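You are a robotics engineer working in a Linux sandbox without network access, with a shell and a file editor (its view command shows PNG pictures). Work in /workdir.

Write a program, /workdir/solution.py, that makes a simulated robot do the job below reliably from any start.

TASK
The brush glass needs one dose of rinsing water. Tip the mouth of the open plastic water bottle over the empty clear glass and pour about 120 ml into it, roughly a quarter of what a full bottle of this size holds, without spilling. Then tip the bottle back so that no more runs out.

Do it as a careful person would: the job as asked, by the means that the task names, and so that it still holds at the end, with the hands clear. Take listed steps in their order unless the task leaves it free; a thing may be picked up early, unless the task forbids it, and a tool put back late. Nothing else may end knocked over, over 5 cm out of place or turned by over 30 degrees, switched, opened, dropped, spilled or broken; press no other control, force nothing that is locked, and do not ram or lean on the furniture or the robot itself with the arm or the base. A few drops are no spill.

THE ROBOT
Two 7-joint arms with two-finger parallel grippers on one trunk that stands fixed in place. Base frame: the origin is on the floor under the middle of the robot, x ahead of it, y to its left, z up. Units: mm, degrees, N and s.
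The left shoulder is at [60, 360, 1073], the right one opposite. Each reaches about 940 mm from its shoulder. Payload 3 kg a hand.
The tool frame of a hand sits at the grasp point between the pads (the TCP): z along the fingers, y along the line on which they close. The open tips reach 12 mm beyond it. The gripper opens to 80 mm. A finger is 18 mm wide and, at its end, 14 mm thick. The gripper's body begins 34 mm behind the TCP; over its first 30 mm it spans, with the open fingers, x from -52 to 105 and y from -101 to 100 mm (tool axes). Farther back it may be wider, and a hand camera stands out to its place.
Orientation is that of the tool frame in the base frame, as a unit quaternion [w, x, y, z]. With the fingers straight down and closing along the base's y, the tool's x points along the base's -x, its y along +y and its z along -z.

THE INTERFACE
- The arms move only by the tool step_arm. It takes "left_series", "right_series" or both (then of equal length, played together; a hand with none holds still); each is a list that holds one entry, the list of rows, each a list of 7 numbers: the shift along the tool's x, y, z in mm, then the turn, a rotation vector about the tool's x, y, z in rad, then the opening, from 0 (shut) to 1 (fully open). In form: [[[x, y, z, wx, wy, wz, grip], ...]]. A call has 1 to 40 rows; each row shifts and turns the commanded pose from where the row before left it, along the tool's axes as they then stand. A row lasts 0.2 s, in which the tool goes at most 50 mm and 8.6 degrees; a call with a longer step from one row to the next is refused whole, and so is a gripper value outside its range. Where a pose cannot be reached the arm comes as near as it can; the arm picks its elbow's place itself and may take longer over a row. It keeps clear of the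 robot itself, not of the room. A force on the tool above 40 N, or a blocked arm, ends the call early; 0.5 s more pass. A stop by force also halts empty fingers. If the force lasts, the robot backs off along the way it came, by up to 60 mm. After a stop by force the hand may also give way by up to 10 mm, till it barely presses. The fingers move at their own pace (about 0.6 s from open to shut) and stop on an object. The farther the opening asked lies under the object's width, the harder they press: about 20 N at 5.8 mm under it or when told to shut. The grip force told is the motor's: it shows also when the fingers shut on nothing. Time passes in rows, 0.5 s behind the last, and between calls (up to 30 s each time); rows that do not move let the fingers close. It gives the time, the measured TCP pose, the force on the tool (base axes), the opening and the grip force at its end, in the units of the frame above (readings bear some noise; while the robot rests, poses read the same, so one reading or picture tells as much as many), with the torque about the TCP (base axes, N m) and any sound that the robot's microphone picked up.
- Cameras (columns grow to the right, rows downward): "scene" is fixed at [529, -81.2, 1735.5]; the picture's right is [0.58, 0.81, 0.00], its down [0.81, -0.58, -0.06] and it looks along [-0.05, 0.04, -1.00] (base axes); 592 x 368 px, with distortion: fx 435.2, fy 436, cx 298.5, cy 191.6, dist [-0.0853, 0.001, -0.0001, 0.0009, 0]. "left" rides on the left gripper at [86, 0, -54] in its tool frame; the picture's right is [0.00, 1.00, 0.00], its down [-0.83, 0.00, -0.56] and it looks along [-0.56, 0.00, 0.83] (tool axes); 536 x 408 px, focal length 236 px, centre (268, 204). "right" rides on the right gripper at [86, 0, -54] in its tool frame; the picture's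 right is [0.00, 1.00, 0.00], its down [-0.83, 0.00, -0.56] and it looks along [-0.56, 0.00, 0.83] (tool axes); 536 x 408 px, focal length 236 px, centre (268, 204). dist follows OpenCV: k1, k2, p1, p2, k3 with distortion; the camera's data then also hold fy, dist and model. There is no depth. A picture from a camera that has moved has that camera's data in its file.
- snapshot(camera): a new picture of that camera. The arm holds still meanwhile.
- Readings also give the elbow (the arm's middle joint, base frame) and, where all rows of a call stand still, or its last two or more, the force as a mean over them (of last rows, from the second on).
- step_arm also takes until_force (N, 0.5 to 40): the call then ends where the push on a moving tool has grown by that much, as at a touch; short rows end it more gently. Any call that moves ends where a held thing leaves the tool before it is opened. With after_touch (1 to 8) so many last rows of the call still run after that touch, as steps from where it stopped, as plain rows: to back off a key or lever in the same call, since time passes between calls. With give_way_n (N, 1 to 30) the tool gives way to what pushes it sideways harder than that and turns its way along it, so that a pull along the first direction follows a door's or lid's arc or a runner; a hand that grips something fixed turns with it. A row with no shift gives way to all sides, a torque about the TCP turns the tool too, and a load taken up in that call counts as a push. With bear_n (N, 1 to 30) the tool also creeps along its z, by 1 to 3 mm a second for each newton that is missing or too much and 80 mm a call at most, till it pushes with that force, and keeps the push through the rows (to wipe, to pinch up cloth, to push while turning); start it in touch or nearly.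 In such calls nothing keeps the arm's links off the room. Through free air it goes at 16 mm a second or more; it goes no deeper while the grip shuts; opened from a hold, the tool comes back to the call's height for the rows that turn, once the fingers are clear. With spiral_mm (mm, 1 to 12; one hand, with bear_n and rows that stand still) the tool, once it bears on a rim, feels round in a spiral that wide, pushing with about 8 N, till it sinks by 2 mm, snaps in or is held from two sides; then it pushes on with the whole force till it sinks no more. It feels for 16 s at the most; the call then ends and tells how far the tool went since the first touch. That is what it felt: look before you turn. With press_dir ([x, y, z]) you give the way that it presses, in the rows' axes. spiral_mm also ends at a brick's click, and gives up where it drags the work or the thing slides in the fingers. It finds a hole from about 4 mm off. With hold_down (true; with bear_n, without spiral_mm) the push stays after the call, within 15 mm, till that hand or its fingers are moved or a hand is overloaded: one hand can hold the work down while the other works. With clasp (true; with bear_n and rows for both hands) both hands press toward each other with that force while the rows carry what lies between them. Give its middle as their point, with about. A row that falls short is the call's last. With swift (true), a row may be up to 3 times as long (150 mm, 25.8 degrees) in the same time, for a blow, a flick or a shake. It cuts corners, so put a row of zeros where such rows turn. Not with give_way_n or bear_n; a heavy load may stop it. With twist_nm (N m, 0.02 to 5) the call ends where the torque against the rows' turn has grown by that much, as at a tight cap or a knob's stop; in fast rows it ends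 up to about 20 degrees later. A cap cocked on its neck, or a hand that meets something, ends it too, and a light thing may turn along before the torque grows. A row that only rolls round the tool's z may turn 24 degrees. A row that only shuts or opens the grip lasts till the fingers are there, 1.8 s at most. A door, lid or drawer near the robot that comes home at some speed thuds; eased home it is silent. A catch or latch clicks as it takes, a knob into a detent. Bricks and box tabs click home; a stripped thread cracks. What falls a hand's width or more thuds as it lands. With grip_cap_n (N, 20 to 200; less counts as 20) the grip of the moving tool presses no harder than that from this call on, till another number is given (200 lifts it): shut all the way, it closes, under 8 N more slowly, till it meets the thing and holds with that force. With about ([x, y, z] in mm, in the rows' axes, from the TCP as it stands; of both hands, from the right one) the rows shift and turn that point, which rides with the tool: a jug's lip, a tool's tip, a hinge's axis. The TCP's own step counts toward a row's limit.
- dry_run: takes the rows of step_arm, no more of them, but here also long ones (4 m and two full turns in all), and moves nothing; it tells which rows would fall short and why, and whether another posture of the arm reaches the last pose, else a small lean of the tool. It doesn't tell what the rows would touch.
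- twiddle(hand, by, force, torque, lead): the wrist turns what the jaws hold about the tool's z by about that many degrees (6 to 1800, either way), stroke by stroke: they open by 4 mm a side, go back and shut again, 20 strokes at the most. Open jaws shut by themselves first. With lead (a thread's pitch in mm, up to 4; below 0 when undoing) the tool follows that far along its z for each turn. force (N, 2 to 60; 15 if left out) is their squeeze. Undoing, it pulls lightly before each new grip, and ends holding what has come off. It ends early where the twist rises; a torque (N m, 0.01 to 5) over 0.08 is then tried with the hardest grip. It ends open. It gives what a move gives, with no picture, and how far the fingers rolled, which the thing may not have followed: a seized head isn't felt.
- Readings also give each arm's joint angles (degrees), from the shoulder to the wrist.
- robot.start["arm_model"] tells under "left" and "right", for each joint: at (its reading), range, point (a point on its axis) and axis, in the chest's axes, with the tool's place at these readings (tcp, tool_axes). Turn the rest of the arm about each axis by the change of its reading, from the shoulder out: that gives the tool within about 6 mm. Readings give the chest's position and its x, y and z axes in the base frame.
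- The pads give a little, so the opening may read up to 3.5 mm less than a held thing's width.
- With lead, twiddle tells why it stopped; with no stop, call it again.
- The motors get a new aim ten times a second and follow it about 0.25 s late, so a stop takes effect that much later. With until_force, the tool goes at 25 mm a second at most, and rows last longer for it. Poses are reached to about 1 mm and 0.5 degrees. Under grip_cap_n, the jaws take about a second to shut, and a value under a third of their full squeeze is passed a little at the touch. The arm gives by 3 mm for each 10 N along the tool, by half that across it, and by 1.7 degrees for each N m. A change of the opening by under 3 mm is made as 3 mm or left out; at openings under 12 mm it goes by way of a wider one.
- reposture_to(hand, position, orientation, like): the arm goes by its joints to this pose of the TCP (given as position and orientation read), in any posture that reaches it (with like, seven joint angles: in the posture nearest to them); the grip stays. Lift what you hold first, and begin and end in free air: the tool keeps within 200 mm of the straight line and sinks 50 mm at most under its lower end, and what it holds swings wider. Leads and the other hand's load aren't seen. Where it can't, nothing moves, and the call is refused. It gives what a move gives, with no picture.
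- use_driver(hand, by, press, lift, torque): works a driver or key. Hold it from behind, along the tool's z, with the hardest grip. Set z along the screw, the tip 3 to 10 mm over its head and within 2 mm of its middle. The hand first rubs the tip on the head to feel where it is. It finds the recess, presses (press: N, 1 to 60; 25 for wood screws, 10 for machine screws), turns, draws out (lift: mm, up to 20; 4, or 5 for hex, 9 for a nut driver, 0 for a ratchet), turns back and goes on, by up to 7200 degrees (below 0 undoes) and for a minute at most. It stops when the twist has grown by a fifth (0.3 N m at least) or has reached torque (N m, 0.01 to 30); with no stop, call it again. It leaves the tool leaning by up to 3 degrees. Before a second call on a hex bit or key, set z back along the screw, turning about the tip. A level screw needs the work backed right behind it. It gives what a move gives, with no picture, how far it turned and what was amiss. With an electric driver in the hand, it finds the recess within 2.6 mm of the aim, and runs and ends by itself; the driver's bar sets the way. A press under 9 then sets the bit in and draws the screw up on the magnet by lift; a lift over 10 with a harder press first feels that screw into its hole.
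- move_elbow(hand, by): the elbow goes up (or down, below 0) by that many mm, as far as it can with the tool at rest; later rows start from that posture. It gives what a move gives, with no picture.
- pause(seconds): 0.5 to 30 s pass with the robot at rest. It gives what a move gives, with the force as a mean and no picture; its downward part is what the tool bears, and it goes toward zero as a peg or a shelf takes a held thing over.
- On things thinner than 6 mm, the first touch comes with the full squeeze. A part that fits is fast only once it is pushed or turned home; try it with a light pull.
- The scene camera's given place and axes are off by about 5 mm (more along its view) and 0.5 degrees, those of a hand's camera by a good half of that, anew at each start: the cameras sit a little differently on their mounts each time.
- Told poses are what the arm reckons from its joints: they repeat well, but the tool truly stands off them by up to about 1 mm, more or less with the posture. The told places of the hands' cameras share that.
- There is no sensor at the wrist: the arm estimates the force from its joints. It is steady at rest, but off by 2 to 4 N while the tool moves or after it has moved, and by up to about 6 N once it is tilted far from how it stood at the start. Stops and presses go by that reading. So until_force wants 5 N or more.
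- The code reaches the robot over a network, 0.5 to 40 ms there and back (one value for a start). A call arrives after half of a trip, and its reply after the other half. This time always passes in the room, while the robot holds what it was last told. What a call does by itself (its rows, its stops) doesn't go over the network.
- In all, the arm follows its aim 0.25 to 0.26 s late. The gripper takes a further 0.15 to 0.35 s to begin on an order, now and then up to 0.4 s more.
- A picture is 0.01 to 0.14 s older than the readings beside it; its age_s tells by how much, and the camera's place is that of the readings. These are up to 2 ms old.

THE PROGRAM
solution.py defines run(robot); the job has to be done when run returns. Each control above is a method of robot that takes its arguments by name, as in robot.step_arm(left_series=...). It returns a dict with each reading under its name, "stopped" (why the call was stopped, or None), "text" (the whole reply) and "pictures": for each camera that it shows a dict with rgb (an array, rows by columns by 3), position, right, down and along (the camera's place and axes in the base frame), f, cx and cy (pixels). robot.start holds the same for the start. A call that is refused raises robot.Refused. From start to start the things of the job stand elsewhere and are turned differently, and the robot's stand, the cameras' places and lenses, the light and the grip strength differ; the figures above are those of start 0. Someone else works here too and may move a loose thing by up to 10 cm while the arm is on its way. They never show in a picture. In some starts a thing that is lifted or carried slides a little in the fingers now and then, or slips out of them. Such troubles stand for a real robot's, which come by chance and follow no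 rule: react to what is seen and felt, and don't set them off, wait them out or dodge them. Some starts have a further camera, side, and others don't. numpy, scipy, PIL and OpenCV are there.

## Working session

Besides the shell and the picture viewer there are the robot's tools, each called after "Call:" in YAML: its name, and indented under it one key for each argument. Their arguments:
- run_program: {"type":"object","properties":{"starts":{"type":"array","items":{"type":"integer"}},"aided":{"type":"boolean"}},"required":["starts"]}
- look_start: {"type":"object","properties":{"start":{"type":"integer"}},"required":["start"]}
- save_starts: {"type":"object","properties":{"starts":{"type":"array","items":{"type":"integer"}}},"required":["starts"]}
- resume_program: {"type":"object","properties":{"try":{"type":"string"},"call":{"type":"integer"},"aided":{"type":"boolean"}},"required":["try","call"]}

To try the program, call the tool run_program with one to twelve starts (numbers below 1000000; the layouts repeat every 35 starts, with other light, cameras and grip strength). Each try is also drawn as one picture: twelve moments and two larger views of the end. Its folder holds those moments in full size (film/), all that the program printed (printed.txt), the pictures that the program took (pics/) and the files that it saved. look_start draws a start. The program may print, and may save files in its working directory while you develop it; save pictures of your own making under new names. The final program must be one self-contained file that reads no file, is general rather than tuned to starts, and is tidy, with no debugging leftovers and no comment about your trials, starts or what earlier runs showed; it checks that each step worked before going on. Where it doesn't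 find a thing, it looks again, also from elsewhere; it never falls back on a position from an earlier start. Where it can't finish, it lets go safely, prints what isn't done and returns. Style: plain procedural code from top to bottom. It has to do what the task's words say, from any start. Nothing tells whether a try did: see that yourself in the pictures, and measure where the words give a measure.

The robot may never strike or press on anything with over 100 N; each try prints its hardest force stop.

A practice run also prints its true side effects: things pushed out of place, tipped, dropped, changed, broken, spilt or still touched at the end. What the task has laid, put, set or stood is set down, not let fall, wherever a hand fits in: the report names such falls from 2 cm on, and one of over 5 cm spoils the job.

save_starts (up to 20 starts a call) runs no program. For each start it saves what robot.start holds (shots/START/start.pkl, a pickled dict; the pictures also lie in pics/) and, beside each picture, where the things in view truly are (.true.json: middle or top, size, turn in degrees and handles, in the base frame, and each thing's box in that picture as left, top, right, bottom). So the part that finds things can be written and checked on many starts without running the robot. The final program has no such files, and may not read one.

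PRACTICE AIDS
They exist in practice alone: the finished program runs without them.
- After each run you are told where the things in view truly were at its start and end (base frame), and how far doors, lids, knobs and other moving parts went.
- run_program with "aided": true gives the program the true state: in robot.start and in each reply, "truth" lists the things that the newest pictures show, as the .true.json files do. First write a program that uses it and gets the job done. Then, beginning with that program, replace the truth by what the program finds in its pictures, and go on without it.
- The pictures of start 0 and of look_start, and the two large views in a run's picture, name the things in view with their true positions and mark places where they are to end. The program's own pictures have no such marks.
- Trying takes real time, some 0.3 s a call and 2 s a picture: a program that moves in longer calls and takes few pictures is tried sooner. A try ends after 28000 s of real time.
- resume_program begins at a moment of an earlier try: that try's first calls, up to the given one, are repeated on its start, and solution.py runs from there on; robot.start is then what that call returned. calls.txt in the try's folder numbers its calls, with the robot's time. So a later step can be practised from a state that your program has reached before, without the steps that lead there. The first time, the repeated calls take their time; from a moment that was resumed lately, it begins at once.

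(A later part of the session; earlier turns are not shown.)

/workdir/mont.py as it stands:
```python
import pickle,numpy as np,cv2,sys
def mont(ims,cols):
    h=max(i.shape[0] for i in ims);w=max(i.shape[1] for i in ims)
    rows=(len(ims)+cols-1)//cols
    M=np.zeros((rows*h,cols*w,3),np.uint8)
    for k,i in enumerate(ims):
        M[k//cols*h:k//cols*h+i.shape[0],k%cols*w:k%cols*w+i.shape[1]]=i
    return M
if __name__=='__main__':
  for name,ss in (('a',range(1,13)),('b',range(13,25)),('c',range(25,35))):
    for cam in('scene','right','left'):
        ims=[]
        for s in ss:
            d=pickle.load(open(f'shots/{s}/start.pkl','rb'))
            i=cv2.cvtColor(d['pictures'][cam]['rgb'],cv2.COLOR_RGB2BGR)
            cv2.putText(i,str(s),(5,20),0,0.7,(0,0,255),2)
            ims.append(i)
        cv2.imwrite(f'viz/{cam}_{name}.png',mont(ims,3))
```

Call:
run_program:
  starts: [1]
  aided: true

```text
start 1: the program ran to its end; ended at 102 s after 90 calls; force stops 0; side effects: none; picture: runs/003_start1/film.png
truly, at the start (base frame, mm): water bottle middle [701.0, 39.0, 866.0], turned -66.0 degrees; brush glass middle [825.0, -124.0, 806.0], turned 78.0 degrees; shavings tray middle [602.0, 388.0, 783.0], turned -45.0 degrees; sharpener crank middle [539.0, 451.0, 811.0], turned to 0.0 degrees (shut 0.0, open 360.0); lid middle [523.0, 99.0, 766.0], turned -45.0 degrees; sponge middle [750.0, 467.0, 776.0]
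truly, at the end (base frame, mm): water bottle middle [698.0, 45.0, 866.0], turned -65.0 degrees; brush glass middle [823.0, -120.0, 806.0], turned 74.0 degrees; lid middle [523.0, 99.0, 766.0], turned -45.0 degrees; eraser case lid middle [1038.0, 90.0, 787.0], turned to -0.0 degrees (shut 0.0, open 120.0); eraser case middle [1039.0, 92.0, 773.0], turned -45.0 degrees; white block eraser middle [1064.0, 244.0, 770.0], turned -39.0 degrees; wooden tool tray middle [1110.0, 233.0, 769.0], turned -45.0 degrees; thin blending stump middle [1119.0, 242.0, 768.0], turned -45.0 degrees; ruler middle [1004.0, 368.0, 761.0], turned 43.0 degrees; thick blending stump middle [1133.0, 257.0, 770.0], turned -45.0 degrees; folding headphones middle [1171.0, -155.0, 784.0], turned -45.0 degrees; shavings tray middle [602.0, 388.0, 783.0], turned -45.0 degrees; sponge middle [750.0, 467.0, 776.0]; art brush middle [898.0, 474.0, 765.0], turned -37.0 degrees; keyed ear cup middle [1203.0, -111.0, 800.0], turned to 0.0 degrees (shut 0.0, open 95.0); plain ear cup middle [1154.0, -192.0, 801.0], turned to 0.0 degrees (shut 0.0, open 95.0)
truly, parts that move: sharpener crank turns from 0 (shut) to 360 (open) degrees: 0 at the start, 0 to 0 on the way, 0 at the end; eraser case lid turns from 0 (shut) to 120 (open) degrees: -0 at the start, -0 to -0 on the way, -0 at the end; keyed ear cup turns from 0 (shut) to 95 (open) degrees: 0 at the start, 0 to 0 on the way, 0 at the end; plain ear cup turns from 0 (shut) to 95 (open) degrees: 0 at the start, 0 to 0 on the way, 0 at the end
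': 'water bottle', 'centre': [718.0, -68.0, 884.0], 'size': [64.0, 64.0, 213.0], 'yaw': -105.0, 'tilt': 81, 'foot_top_z': [825.0, 944.0]}, {'name': 'brush glass', 'centre': [823.0, -120.0, 806.0], 'size': [80.0, 78.0, 92.0], 'yaw': 74.0, 'tilt': 0, 'foot_top_z': [760.0, 852.0]}]
go 82.2 None [721.2, -73.2, 889.3] [-20.0, 51.0, 38.3, 103.9, 110.4, 50.6, 99.5] F [1.0, 0.5, -3.1] T [0.14, 0.0, -0.49] 61.2 24.6 []
   err [-0.2 -0.6 -0.9] [ 0.1 -0.1 -0.2]
p84 83.7 None [721.3, -73.2, 889.7] [-20.0, 51.0, 38.3, 103.9, 110.4, 50.6, 99.5] F [1.1, 0.4, -2.8] T [0.14, 0.0, -0.47] 61.2 24.6 []
p84 86.2 None [721.3, -73.2, 889.7] [-20.0, 51.0, 38.3, 103.9, 110.4, 50.6, 99.5] F [1.1, 0.4, -2.8] T [0.17, -0.01, -0.48] 61.2 24.7 []
[{'name': 'water bottle', 'centre': [719.0, -68.0, 889.0], 'size': [64.0, 64.0, 213.0], 'yaw': -109.0, 'tilt': 84, 'foot_top_z': [835.0, 944.0]}, {'name': 'brush glass', 'centre': [823.0, -120.0, 806.0], 'size': [80.0, 78.0, 92.0], 'yaw': 74.0, 'tilt': 0, 'foot_top_z': [760.0, 852.0]}]
go 88.0 None [729.0, -75.7, 883.3] [-17.7, 51.4, 35.4, 101.9, 109.8, 52.0, 77.7] F [0.4, 0.1, -2.0] T [-0.02, 0.08, -0.23] 61.2 25.0 []
   err [-0.3  1.1  0.3] [0.  0.4 0.3]
go 89.7 None [747.7, -86.3, 888.2] [-16.1, 51.5, 32.9, 99.0, 108.9, 52.6, 60.4] F [1.9, -1.1, -3.1] T [0.07, -0.11, -0.23] 61.2 24.5 []
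   err [ 0.7 -0.1  0. ] [-0.1  0.1 -0.1]
go 91.5 None [771.8, -99.7, 897.2] [-14.7, 52.2, 30.4, 94.8, 107.3, 53.6, 44.0] F [-2.7, -0.3, -2.8] T [0.36, 0.02, -0.58] 61.2 24.5 []
   err [-0.9  0.1  0.2] [ 0.2 -0.3 -0.4]
go 93.0 None [750.3, -87.6, 907.0] [-14.1, 48.2, 30.3, 99.6, 109.5, 53.8, 23.3] F [-1.4, -0.3, -3.7] T [0.37, -0.03, -0.45] 60.8 24.3 []
   err [0.1 0.3 0. ] [-0.3  0.3  0.4]
go 94.8 None [700.3, 35.5, 909.3] [-6.2, 48.6, 36.3, 101.6, 131.9, 46.8, 5.5] F [0.5, -0.5, -3.4] T [0.58, -0.19, -0.08] 60.8 23.9 []
   err [ 0.9 -1.  -0.7] [0.  0.  0.2]
pause 96.3 None [700.2, 35.7, 909.6] [-6.2, 48.6, 36.3, 101.7, 131.8, 46.8, 5.5] F [0.8, 0.0, -3.1] T [0.55, -0.15, -0.1] 60.8 23.6 []
go 97.9 None [700.3, 36.6, 873.8] [-5.0, 53.1, 34.7, 99.7, 131.7, 48.9, 3.1] F [0.7, -1.4, 4.8] T [0.26, 0.21, -0.12] 60.8 23.8 []
   err [0.9 0.1 3.8] [ 0.2 -0.2 -0.3]
open 100.2 None [700.1, 37.0, 873.9] [-4.9, 53.0, 34.7, 99.7, 131.8, 48.8, 3.1] F [0.8, 0.0, 0.0] T [0.31, 0.05, -0.18] 79.8 0.1 []
go 101.9 None [644.1, -47.4, 866.7] [-15.5, 44.6, 34.5, 118.3, 128.6, 58.1, 1.5] F [2.2, 0.3, 0.1] T [0.39, -0.07, -0.07] 79.8 0.1 []
   err [-0.7 -0.1 -3.3] [-0.  -0.  -0.1]
```

```bash
cd /workdir; ls runs/003_start1 runs/003_start1/pics | head -30; grep -v "^\[{" runs/003_start1/printed.txt | cut -c1-210 | head -120
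```

```text
runs/003_start1:
calls.txt
film
film.png
pics
printed.txt
solution.py

runs/003_start1/pics:
000_left.json
000_left.png
000_right.json
000_right.png
000_scene.json
000_scene.png
000_side.json
000_side.png
002_right.json
002_right.png
005_right.json
005_right.png
007_right.json
007_right.png
009_right.json
009_right.png
011_right.json
011_right.png
017_right.json
017_right.png
023_left.json
/workdir/runs/003_start1 ['.link', 'solution.py', 'printed.txt', 'pics']
[-25.6  12.1  44.9 129.6 130.7  53.7  23.7] 6.8718205718592524e-06
rep 3.8 None [628.7, -71.9, 1060.1] [-23.5, 11.7, 42.8, 129.7, 130.9, 54.1, 24.2] F [-0.6, 0.0, 1.2] T [-0.04, 0.14, -0.31] 80.2 0.1 []
clock: 3.8
left_position: [570.1, 247.0, 1094.7]
left_orientation: [0.0, 0.001, 1.0, -0.001]
left_ft_force: [-2.6, 0.8, 0.7]
left_wrist_torque: [-0.27, -0.12, 0.0]
left_finger_gap: 80.2
left_grip_force: 0.0
left_joint angles: [7.6, -5.4, 4.8, 121.2, 0.6, 64.1, 12.0]
left_elbow: [111.1, 346.1, 1395.1]
right_position: [628.7, -71.9, 1060.1]
right_orientation: [-0.337, 0.622, 0.336, 0.621]
right_ft_force: [-0.6, 0.0, 1.2]
right_wrist_torque: [-0.04, 0.14, -0.31]
right_finger_gap: 80.2
right_grip_force: 0.1
right_joint angles: [-23.5, 11.7, 42.8, 129.7, 130.9, 54.1, 24.2]
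right_elbow: [195.9, -358.0, 1370.2]
chest position: [-0.2, -0.1, 1073.1]
chest axes: [[1.0, 0.0, 0.0], [0.0, 1.0, 0.0], [0.0, 0.0, 1.0]]
head pan, tilt: [-9.0, 30.2]
go 5.1 None [628.0, -72.7, 930.5] [-19.5, 31.7, 36.5, 126.9, 129.2, 59.2, 7.5] F [-1.5, -1.4, 0.7] T [0.29, 0.01, -0.29] 80.2 0.1 []
   err [-0.4 -0.3  0.5] [ 0.1 -0.2  0. ]
go 6.0 None [628.5, -72.5, 869.4] [-18.0, 41.5, 33.7, 123.2, 127.1, 60.9, 2.1] F [-1.6, -1.7, 0.5] T [0.35, 0.06, -0.34] 80.2 0.1 []
   err [ 0.1 -0.1 -0.6] [ 0.1 -0.1  0.2]
taken [{'name': 'water bottle', 'centre': [701.0, 39.0, 866.0], 'size': [64.0, 64.0, 213.0], 'yaw': -66.0, 'tilt': 0, 'foot_top_z': [760.0, 973.0]}, {'name': 'brush glass', 'centre': [825.0, -124.0, 806.0], 'si
go 7.1 None [672.3, -5.6, 869.3] [-9.8, 48.2, 34.2, 109.6, 130.9, 53.3, 2.7] F [-0.6, -0.2, 1.1] T [0.2, -0.03, -0.4] 80.2 0.0 []
   err [ 0.2 -0.2 -0.7] [-0.2  0.4 -0.2]
go 8.4 None [699.0, 36.1, 870.5] [-4.4, 52.9, 33.9, 99.9, 131.9, 49.0, 3.2] F [-1.0, 0.2, 0.8] T [0.16, 0.1, -0.37] 80.2 0.1 []
   err [-0.4 -0.4  0.5] [-0.3 -0.2 -0.1]
pause 9.9 None [699.6, 36.0, 870.6] [-4.3, 52.9, 33.9, 99.7, 131.8, 49.0, 3.3] F [-0.2, -0.8, 1.1] T [0.13, 0.1, -0.23] 80.2 0.1 []
grip 12.5 None [699.2, 36.4, 870.9] [-4.3, 52.9, 33.9, 99.7, 131.8, 49.0, 3.2] F [-0.5, -1.4, 3.3] T [0.14, 0.08, -0.14] 61.2 24.8 []
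pause 14.0 None [699.2, 36.5, 870.9] [-4.3, 52.9, 33.9, 99.7, 131.8, 49.0, 3.2] F [-0.5, -1.3, 3.1] T [0.15, 0.07, -0.15] 61.2 25.1 []
go 15.3 None [699.6, 36.3, 909.4] [-5.6, 48.2, 35.6, 101.7, 131.9, 47.1, 6.0] F [-1.4, 0.6, -4.2] T [0.37, -0.04, -0.54] 61.2 24.9 []
   err [ 0.2 -0.2 -0.6] [0.  0.  0.2]
pause 16.9 None [699.8, 36.2, 909.3] [-5.6, 48.3, 35.6, 101.7, 131.9, 47.2, 6.0] F [-1.3, 0.7, -4.4] T [0.38, -0.05, -0.53] 61.2 24.8 []
pause 20.4 None [699.8, 36.2, 909.3] [-5.6, 48.3, 35.6, 101.7, 131.9, 47.2, 6.0] F [-1.4, 0.3, -4.4] T [0.38, -0.07, -0.53] 61.2 24.5 []
clock: 20.4
left_position: [570.2, 247.1, 1094.7]
left_orientation: [0.0, 0.001, 1.0, -0.001]
left_ft_force: [-1.8, 0.1, -0.5]
left_mean force: [-1.81, 0.16, -0.48]
left_wrist_torque: [-0.13, -0.16, -0.09]
left_finger_gap: 80.2
left_grip_force: 0.0
left_joint angles: [7.6, -5.4, 4.8, 121.2, 0.6, 64.1, 12.0]
left_elbow: [111.1, 346.1, 1395.1]
right_position: [699.8, 36.2, 909.3]
right_orientation: [-0.339, 0.621, 0.339, 0.621]
right_ft_force: [-1.4, 0.3, -4.4]
right_mean force: [-1.28, 0.51, -4.47]
right_wrist_torque: [0.38, -0.07, -0.53]
right_finger_gap: 61.2
right_grip_force: 24.5
right_joint angles: [-5.6, 48.3, 35.6, 101.7, 131.9, 47.2, 6.0]
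right_elbow: [343.9, -338.9, 1233.0]
chest position: [-0.1, -0.1, 1073.1]
chest axes: [[1.0, 0.0, -0.0001], [0.0, 1.0, 0.0], [0.0001, 0.0, 1.0]]
head pan, tilt: [-9.0, 30.2] [{'name': 'water bottle', 'centre': [701.0, 39.0, 905.0], 'size': [64.0, 64.0, 213.0], 'yaw': -65.0, 'tilt': 0, 'foot_top_z': [798.0, 1012.0]}, {'name': 'brush glass', 'centre': [82
left [838.3  75.2 965.8] [[ 0.1  1.  -0. ]
 [ 0.9 -0.1 -0.4]
 [-0.4  0.  -0.9]]
left hand would fall short: row 1 (row 1: the arm is stretched; short by 4.0 mm and 1.0 degrees; no clear posture reaches the last pose from here; it does with the tool turned by [-2.0, -27.0, 13.0] degrees abo
go 23.9 None [699.8, 36.1, 909.2] [-5.6, 48.3, 35.6, 101.7, 131.9, 47.2, 6.0] F [0.1, 1.2, -4.1] T [0.37, -0.01, -0.39] 61.2 24.2 []
   err [-3.7  1.9  0.2] [0.5 0.2 0.9]
go 25.9 None [749.5, -88.2, 906.3] [-13.9, 48.1, 29.9, 100.1, 111.1, 54.3, 22.4] F [1.5, 0.7, -4.4] T [0.27, 0.21, -0.18] 61.2 24.3 []
   err [-0.7 -0.3 -0.7] [ 0.3  0.3 -0.5]
go 28.4 None [773.3, -99.2, 896.8] [-14.0, 52.1, 29.7, 94.2, 106.4, 53.7, 45.2] F [-0.2, 2.1, -4.7] T [0.12, 0.03, -0.6] 61.2 25.0 []
   err [ 0.6  0.6 -0.2] [-0.2 -0.2  0.4]
go 31.1 None [746.6, -86.6, 888.3] [-16.2, 51.5, 32.7, 99.3, 109.2, 53.4, 60.1] F [-1.2, -0.5, -2.2] T [0.04, -0.06, -0.44] 61.2 24.9 []
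   err [-0.4 -0.4  0.1] [ 0.5 -0.  -0.2]
go 32.6 None [737.1, -81.3, 887.2] [-16.8, 50.8, 34.0, 101.0, 109.9, 52.1, 68.5] F [-0.4, -1.1, -3.4] T [0.23, -0.09, -0.3] 61.2 24.8 []
   err [ 0.1 -0.4 -0. ] [-0.4  0.  -0.1]
p50 34.1 None [737.1, -81.2, 887.1] [-16.8, 50.8, 34.0, 101.0, 109.9, 52.1, 68.4] F [-0.3, -1.2, -3.5] T [0.23, -0.09, -0.28] 61.2 24.7 []
p50 36.6 None [737.1, -81.1, 887.1] [-16.8, 50.8, 34.0, 101.0, 109.9, 52.1, 68.4] F [-0.2, -1.0, -3.6] T [0.25, -0.1, -0.29] 61.2 24.6 []
go 37.7 None [732.7, -78.8, 885.4] [-17.4, 51.1, 34.7, 101.7, 110.2, 52.2, 72.6] F [0.2, 0.2, -4.9] T [0.31, -0.1, -0.22] 61.2 24.7 []
   err [-0.1 -0.1  0.5] [-0.   0.1 -0.1]
p55 39.2 None [732.8, -78.8, 885.4] [-17.3, 51.1, 34.7, 101.7, 110.2, 52.2, 72.6] F [0.3, -0.1, -5.0] T [0.32, -0.1, -0.2] 61.2 24.6 []
p55 41.7 None [732.8, -78.8, 885.4] [-17.3, 51.1, 34.7, 101.7, 110.2, 52.2, 72.6] F [0.3, 0.0, -5.0] T [0.33, -0.12, -0.21] 61.2 25.2 []
go 42.8 None [728.7, -76.2, 883.0] [-17.7, 51.5, 35.2, 102.1, 109.9, 52.4, 77.2] F [0.8, -0.7, -3.1] T [0.07, -0.24, -0.11] 61.2 24.5 []
   err [-0.6  0.6 -0. ] [ 0.2 -0.   0.2]
p60 44.3 None [728.7, -76.2, 882.6] [-17.7, 51.5, 35.2, 102.0, 109.9, 52.5, 77.1] F [-0.2, -0.1, -2.6] T [0.04, -0.19, -0.23] 61.2 25.1 []
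p60 46.8 None [728.7, -76.2, 882.5] [-17.7, 51.5, 35.2, 102.0, 110.0, 52.5, 77.1] F [-0.4, -0.1, -2.8] T [0.05, -0.2, -0.24] 61.2 24.7 []
go 47.7 None [727.7, -76.6, 883.4] [-17.9, 51.2, 35.5, 102.3, 109.9, 51.8, 79.8] F [-0.1, 0.0, -3.2] T [0.1, -0.04, -0.33] 61.2 25.0 []
   err [ 0.3 -0.8  0.4] [-0.4 -0.1  0.3]
p63 49.2 None [727.7, -76.5, 883.3] [-17.9, 51.2, 35.5, 102.3, 109.9, 51.8, 79.8] F [-0.2, 0.3, -3.2] T [0.12, -0.04, -0.35] 61.2 24.9 []
p63 51.8 None [727.7, -76.5, 883.3] [-17.9, 51.2, 35.5, 102.3, 109.9, 51.8, 79.8] F [0.1, 0.2, -3.3] T [0.12, -0.05, -0.31] 61.2 24.8 []
go 52.7 None [725.5, -74.9, 883.7] [-18.3, 51.2, 36.1, 102.9, 110.9, 51.5, 82.0] F [-0.1, -0.2, -4.5] T [0.28, -0.06, -0.37] 61.2 24.6 []
   err [-0.3  0.1  0.5] [-0.1  0.  -0.4]
p66 54.2 None [725.8, -74.6, 883.6] [-18.2, 51.2, 36.1, 102.8, 110.8, 51.5, 82.0] F [0.7, -0.4, -5.2] T [0.29, -0.15, -0.29] 61.2 25.3 []
p66 56.7 None [725.8, -74.6, 883.6] [-18.2, 51.2, 36.1, 102.8, 110.8, 51.5, 82.0] F [0.9, -0.6, -5.0] T [0.26, -0.13, -0.26] 61.2 24.7 []
go 57.6 None [724.0, -74.7, 882.8] [-18.6, 51.4, 36.3, 102.9, 110.1, 51.7, 85.4] F [0.3, 0.5, -4.4] T [0.24, -0.02, -0.33] 61.2 24.4 []
   err [-0.5 -0.4 -0.6] [0.2 0.1 0.2]
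p69 59.1 None [723.8, -74.5, 882.8] [-18.6, 51.4, 36.3, 102.9, 110.1, 51.8, 85.4] F [0.4, 0.8, -4.7] T [0.26, -0.03, -0.34] 61.2 25.1 []
p69 61.6 None [723.9, -74.5, 882.8] [-18.6, 51.4, 36.3, 102.9, 110.1, 51.8, 85.4] F [0.4, 0.8, -4.7] T [0.27, -0.03, -0.34] 61.2 25.4 []
go 62.5 None [723.8, -73.1, 883.9] [-18.8, 51.5, 36.8, 103.1, 110.7, 51.4, 87.5] F [0.1, -0.6, -4.8] T [0.23, -0.07, -0.37] 61.2 25.0 []
   err [0.4 0.6 0.3] [ 0.  -0.2 -0.2]
p72 64.0 None [724.0, -73.0, 884.1] [-18.7, 51.4, 36.8, 103.1, 110.7, 51.4, 87.5] F [0.0, -1.1, -4.8] T [0.22, -0.09, -0.37] 61.2 25.3 []
p72 66.5 None [724.0, -73.0, 884.1] [-18.7, 51.4, 36.8, 103.1, 110.7, 51.4, 87.5] F [-0.1, -1.1, -5.1] T [0.24, -0.1, -0.38] 61.2 24.9 []
go 67.4 None [722.1, -73.9, 883.1] [-19.1, 51.3, 37.1, 103.5, 110.6, 51.1, 90.7] F [0.1, -0.6, -2.7] T [0.05, 0.11, -0.35] 61.2 24.7 []
   err [-0.4 -0.7 -0.9] [-0.1  0.3 -0.2]
p75 69.0 None [722.2, -74.0, 883.1] [-19.1, 51.3, 37.1, 103.5, 110.6, 51.1, 90.7] F [0.0, -0.8, -2.7] T [0.08, 0.1, -0.35] 61.2 24.8 []
p75 71.5 None [722.2, -74.0, 883.1] [-19.1, 51.3, 37.1, 103.5, 110.6, 51.1, 90.7] F [0.2, -0.5, -2.5] T [0.05, 0.12, -0.34] 61.2 24.5 []
go 72.4 None [722.6, -72.6, 885.5] [-19.3, 51.4, 37.4, 103.3, 110.1, 51.1, 93.7] F [0.9, -1.5, -4.2] T [0.14, -0.03, -0.39] 61.2 24.8 []
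   err [0.7 0.3 1.2] [ 0.1 -0.1  0.2]
p78 73.9 None [722.5, -72.6, 885.3] [-19.3, 51.5, 37.4, 103.3, 110.1, 51.2, 93.7] F [0.7, -1.4, -4.2] T [0.15, -0.04, -0.42] 61.2 25.1 []
p78 76.4 None [722.5, -72.6, 885.3] [-19.3, 51.5, 37.4, 103.3, 110.1, 51.2, 93.7] F [0.9, -1.4, -4.2] T [0.14, -0.03, -0.42] 61.2 25.0 []
go 77.3 None [721.1, -72.8, 884.8] [-19.5, 51.5, 37.7, 103.5, 109.9, 50.9, 96.7] F [1.6, 0.0, -3.6] T [0.14, -0.01, -0.28] 61.2 24.9 []
   err [-0.4 -0.1  0. ] [-0.  -0.   0.1]
p81 78.8 None [721.0, -72.9, 884.8] [-19.5, 51.5, 37.7, 103.5, 110.0, 50.9, 96.7] F [1.8, -0.1, -3.3] T [0.15, -0.01, -0.25] 61.2 25.0 []
p81 81.3 None [721.0, -72.9, 884.8] [-19.5, 51.5, 37.7, 103.5, 110.0, 50.9, 96.7] F [1.8, 0.0, -3.2] T [0.14, -0.01, -0.25] 61.2 24.5 []
go 82.2 None [721.2, -73.2, 889.3] [-20.0, 51.0, 38.3, 103.9, 110.4, 50.6, 99.5] F [1.0, 0.5, -3.1] T [0.14, 0.0, -0.49] 61.2 24.6 []
   err [-0.2 -0.6 -0.9] [ 0.1 -0.1 -0.2]
p84 83.7 None [721.3, -73.2, 889.7] [-20.0, 51.0, 38.3, 103.9, 110.4, 50.6, 99.5] F [1.1, 0.4, -2.8] T [0.14, 0.0, -0.47] 61.2 24.6 []
p84 86.2 None [721.3, -73.2, 889.7] [-20.0, 51.0, 38.3, 103.9, 110.4, 50.6, 99.5] F [1.1, 0.4, -2.8] T [0.17, -0.01, -0.48] 61.2 24.7 []
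go 88.0 None [729.0, -75.7, 883.3] [-17.7, 51.4, 35.4, 101.9, 109.8, 52.0, 77.7] F [0.4, 0.1, -2.0] T [-0.02, 0.08, -0.23] 61.2 25.0 []
   err [-0.3  1.1  0.3] [0.  0.4 0.3]
go 89.7 None [747.7, -86.3, 888.2] [-16.1, 51.5, 32.9, 99.0, 108.9, 52.6, 60.4] F [1.9, -1.1, -3.1] T [0.07, -0.11, -0.23] 61.2 24.5 []
```

View /workdir/runs/003_start1/film.png

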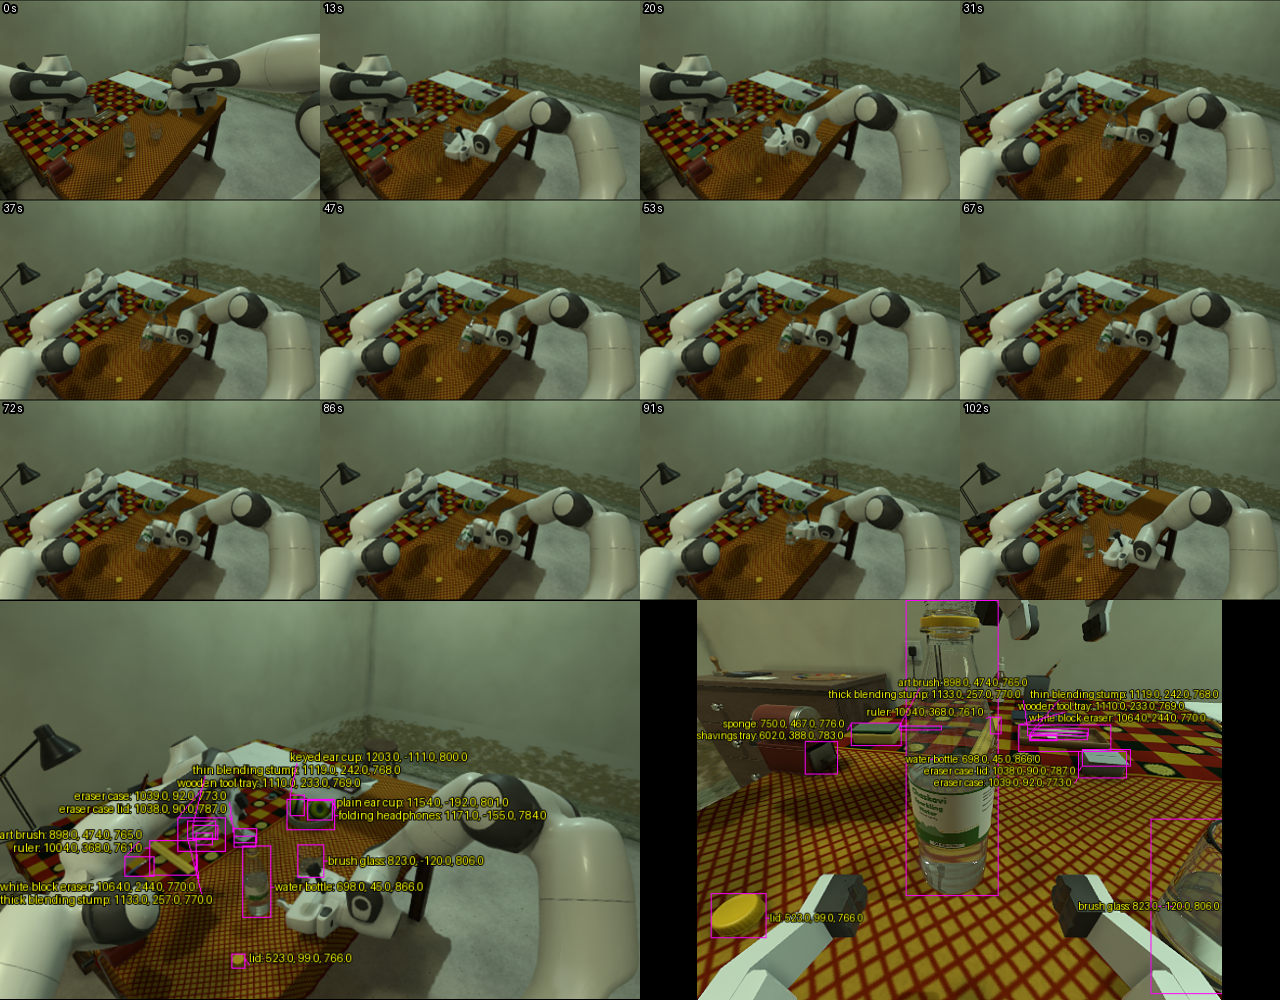

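```bash
cd /workdir; cat > show.py <<'E'
import sys,glob,cv2,numpy as np
from mont import mont
run,cam=sys.argv[1],sys.argv[2];sl=eval('slice(%s)'%sys.argv[3]) if len(sys.argv)>3 else slice(None)
cols=int(sys.argv[4]) if len(sys.argv)>4 else 3
crop=eval(sys.argv[5]) if len(sys.argv)>5 else None
ims=[]
for f in sorted(glob.glob(f'runs/{run}*/pics/*_{cam}.png'))[sl]:
    i=cv2.imread(f)
    if crop:i=cv2.resize(i[crop[1]:crop[3],crop[0]:crop[2]],None,fx=crop[4],fy=crop[4],interpolation=cv2.INTER_CUBIC)
    i=np.clip(i*1.3,0,255).astype(np.uint8)
    cv2.putText(i,f.split('/')[-1],(5,15),0,0.5,(0,0,255),1);ims.append(i)
cv2.imwrite(f'viz/show_{cam}.png',mont(ims,cols))
E
python3 show.py 003 right 1,None,2 3; python3 show.py 003 left 1,None 4 "(188,120,348,280,2.5)"; grep "^\[{" runs/003_start1/printed.txt | grep -o "brush glass', 'centre': \[[^]]*\]" | uniq -c
```

```text
      1 brush glass', 'centre': [825.0, -124.0, 806.0]
     11 brush glass', 'centre': [823.0, -120.0, 806.0]
```

View /workdir/viz/show_right.png

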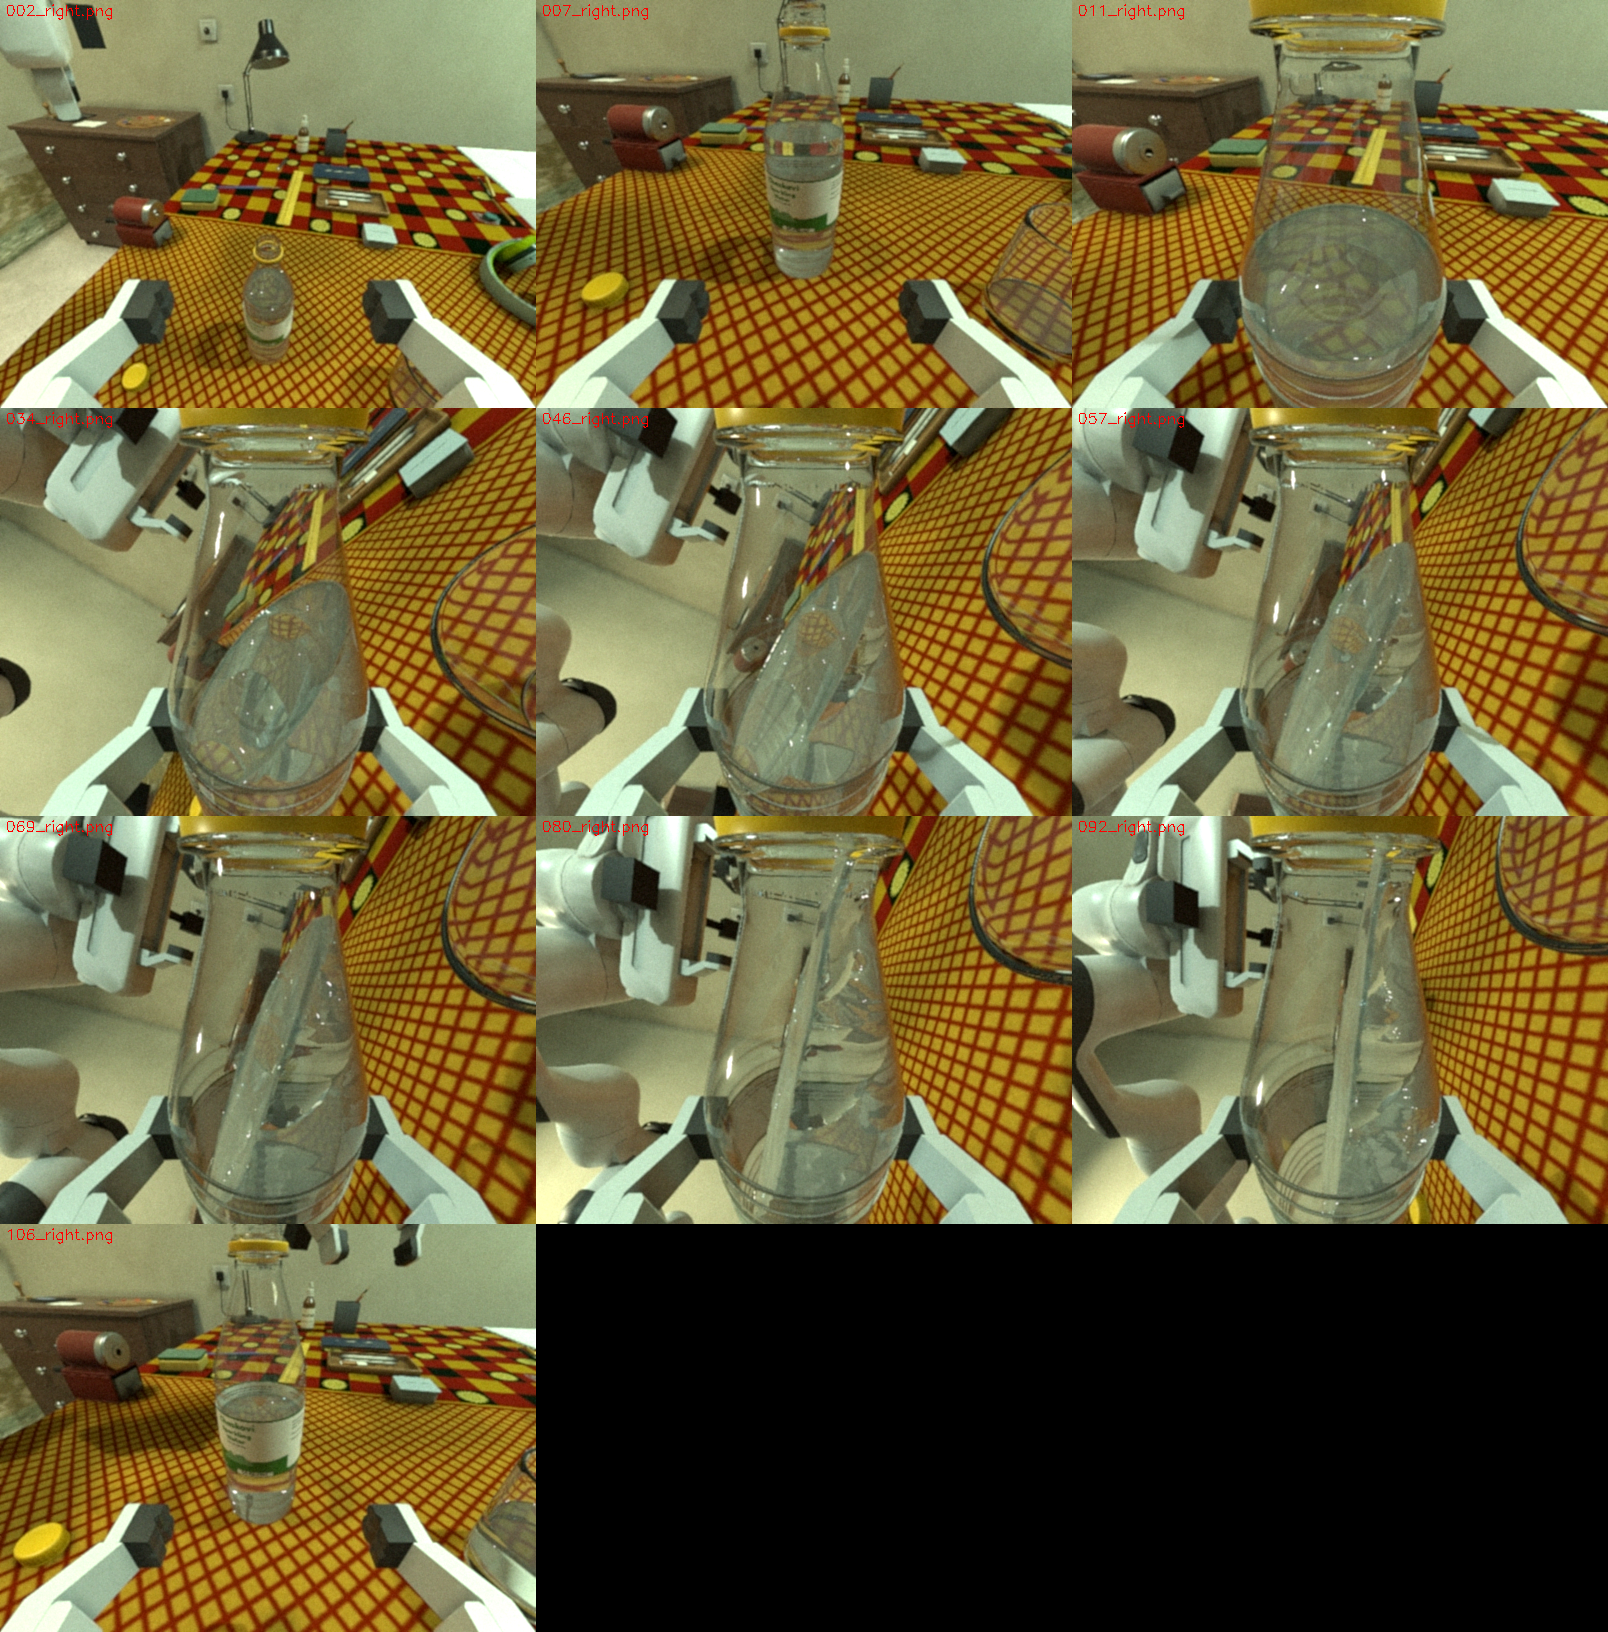

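View /workdir/viz/show_left.png

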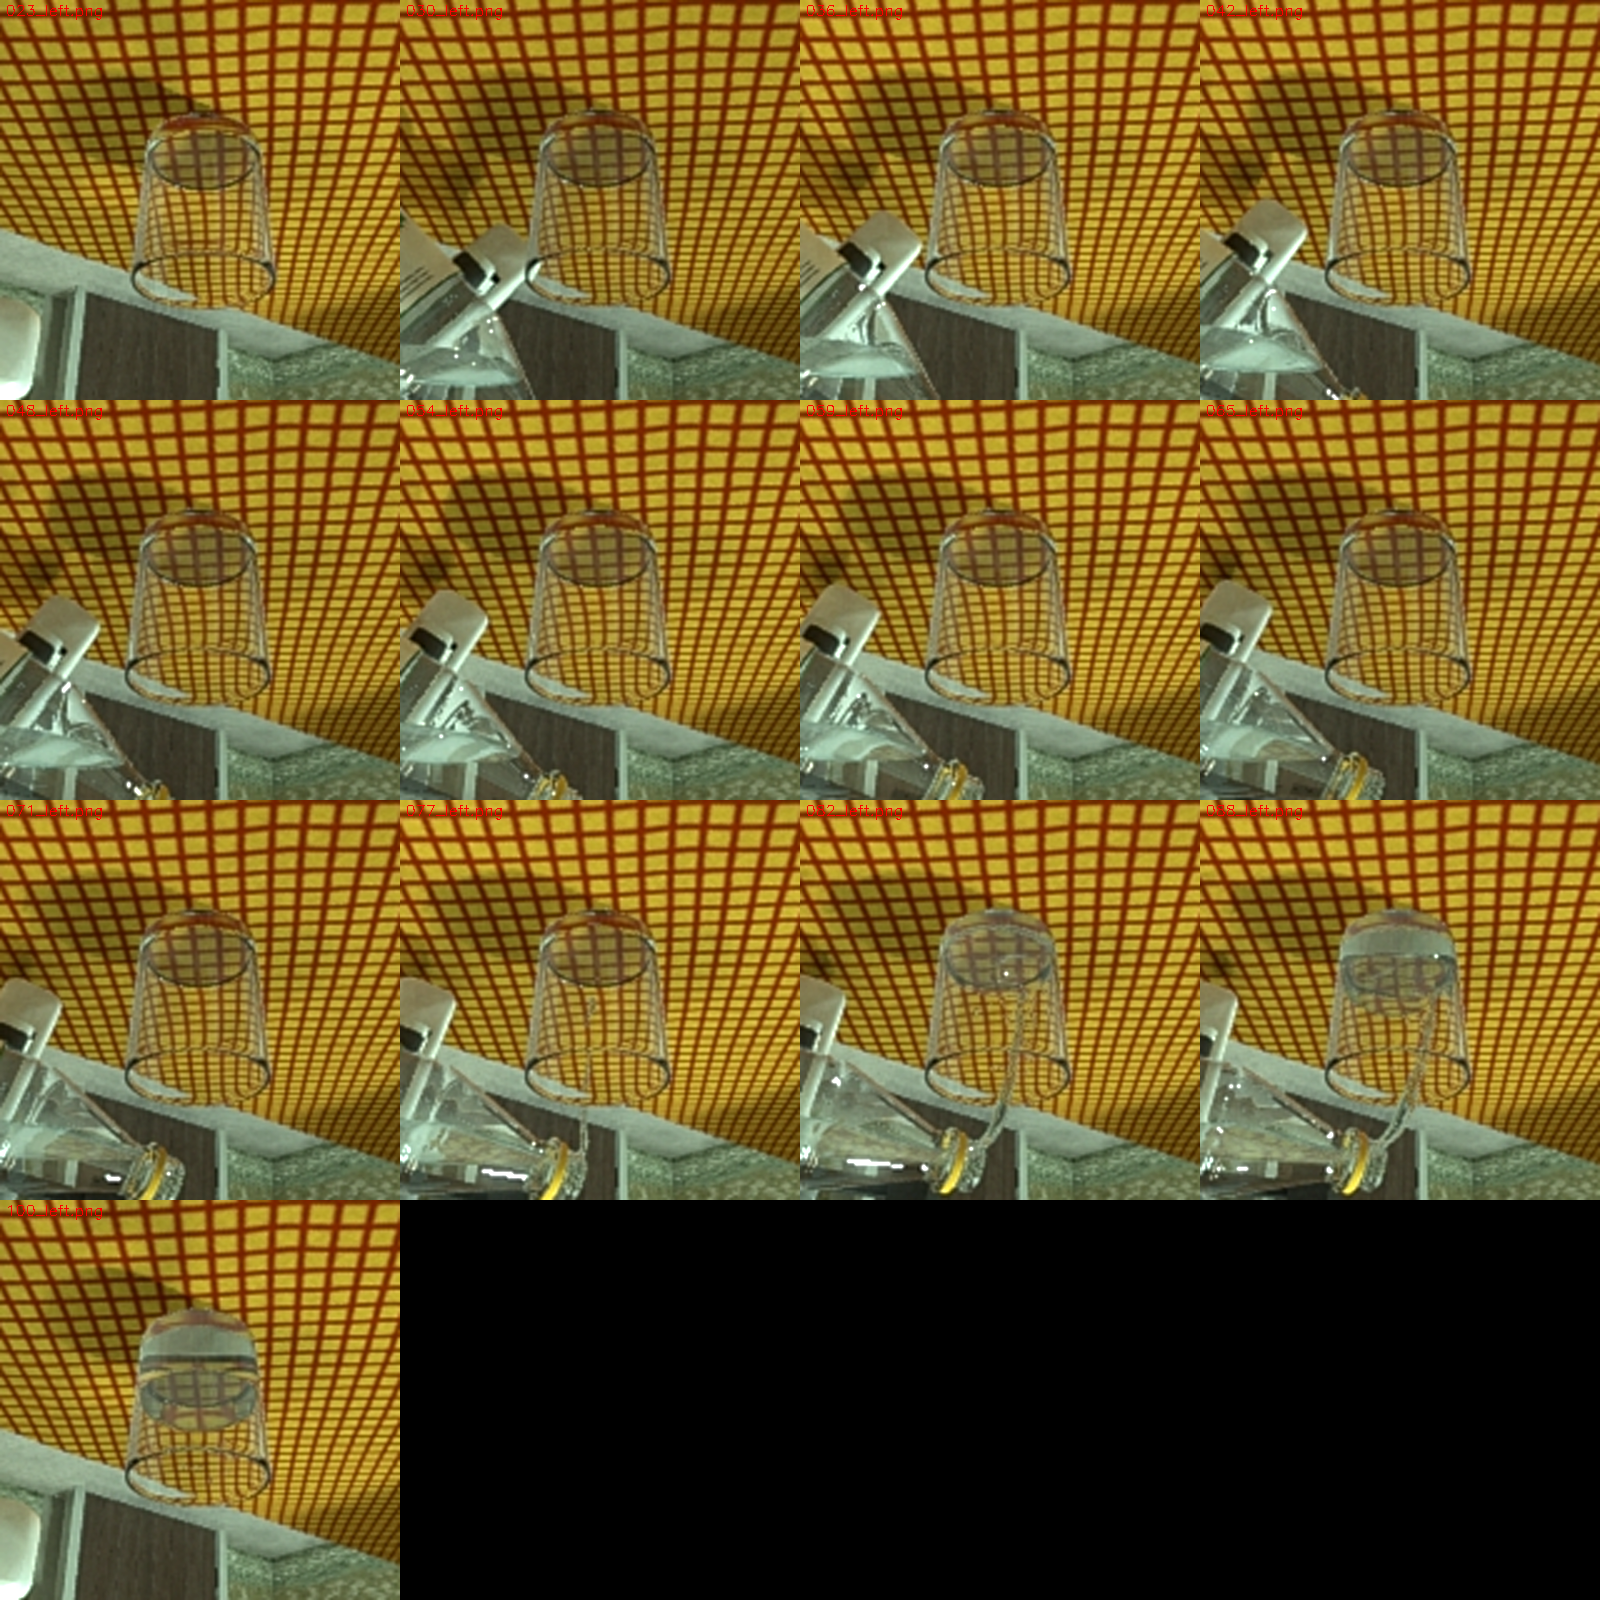

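```bash
cd /workdir; cat > feat0.py <<'E'
import pickle,numpy as np,cv2
from mont import mont
ims=[]
for s,cam in((1,'right'),(7,'right'),(9,'left'),(4,'right'),(8,'left'),(6,'scene'),(3,'scene'),(27,'left'),(34,'right')):
    d=pickle.load(open(f'shots/{s}/start.pkl','rb'));im=d['pictures'][cam]['rgb'].astype(np.float32)
    g=cv2.GaussianBlur(im,(0,0),1.0)
    f=(g[...,2]+2)/(0.6*g[...,0]+0.4*g[...,1]+2)
    ims.append(cv2.applyColorMap(np.clip(f*255,0,255).astype(np.uint8),cv2.COLORMAP_TURBO))
cv2.imwrite('viz/f.png',mont(ims,3))
E
python3 feat0.py
```

```text
(no output)
```

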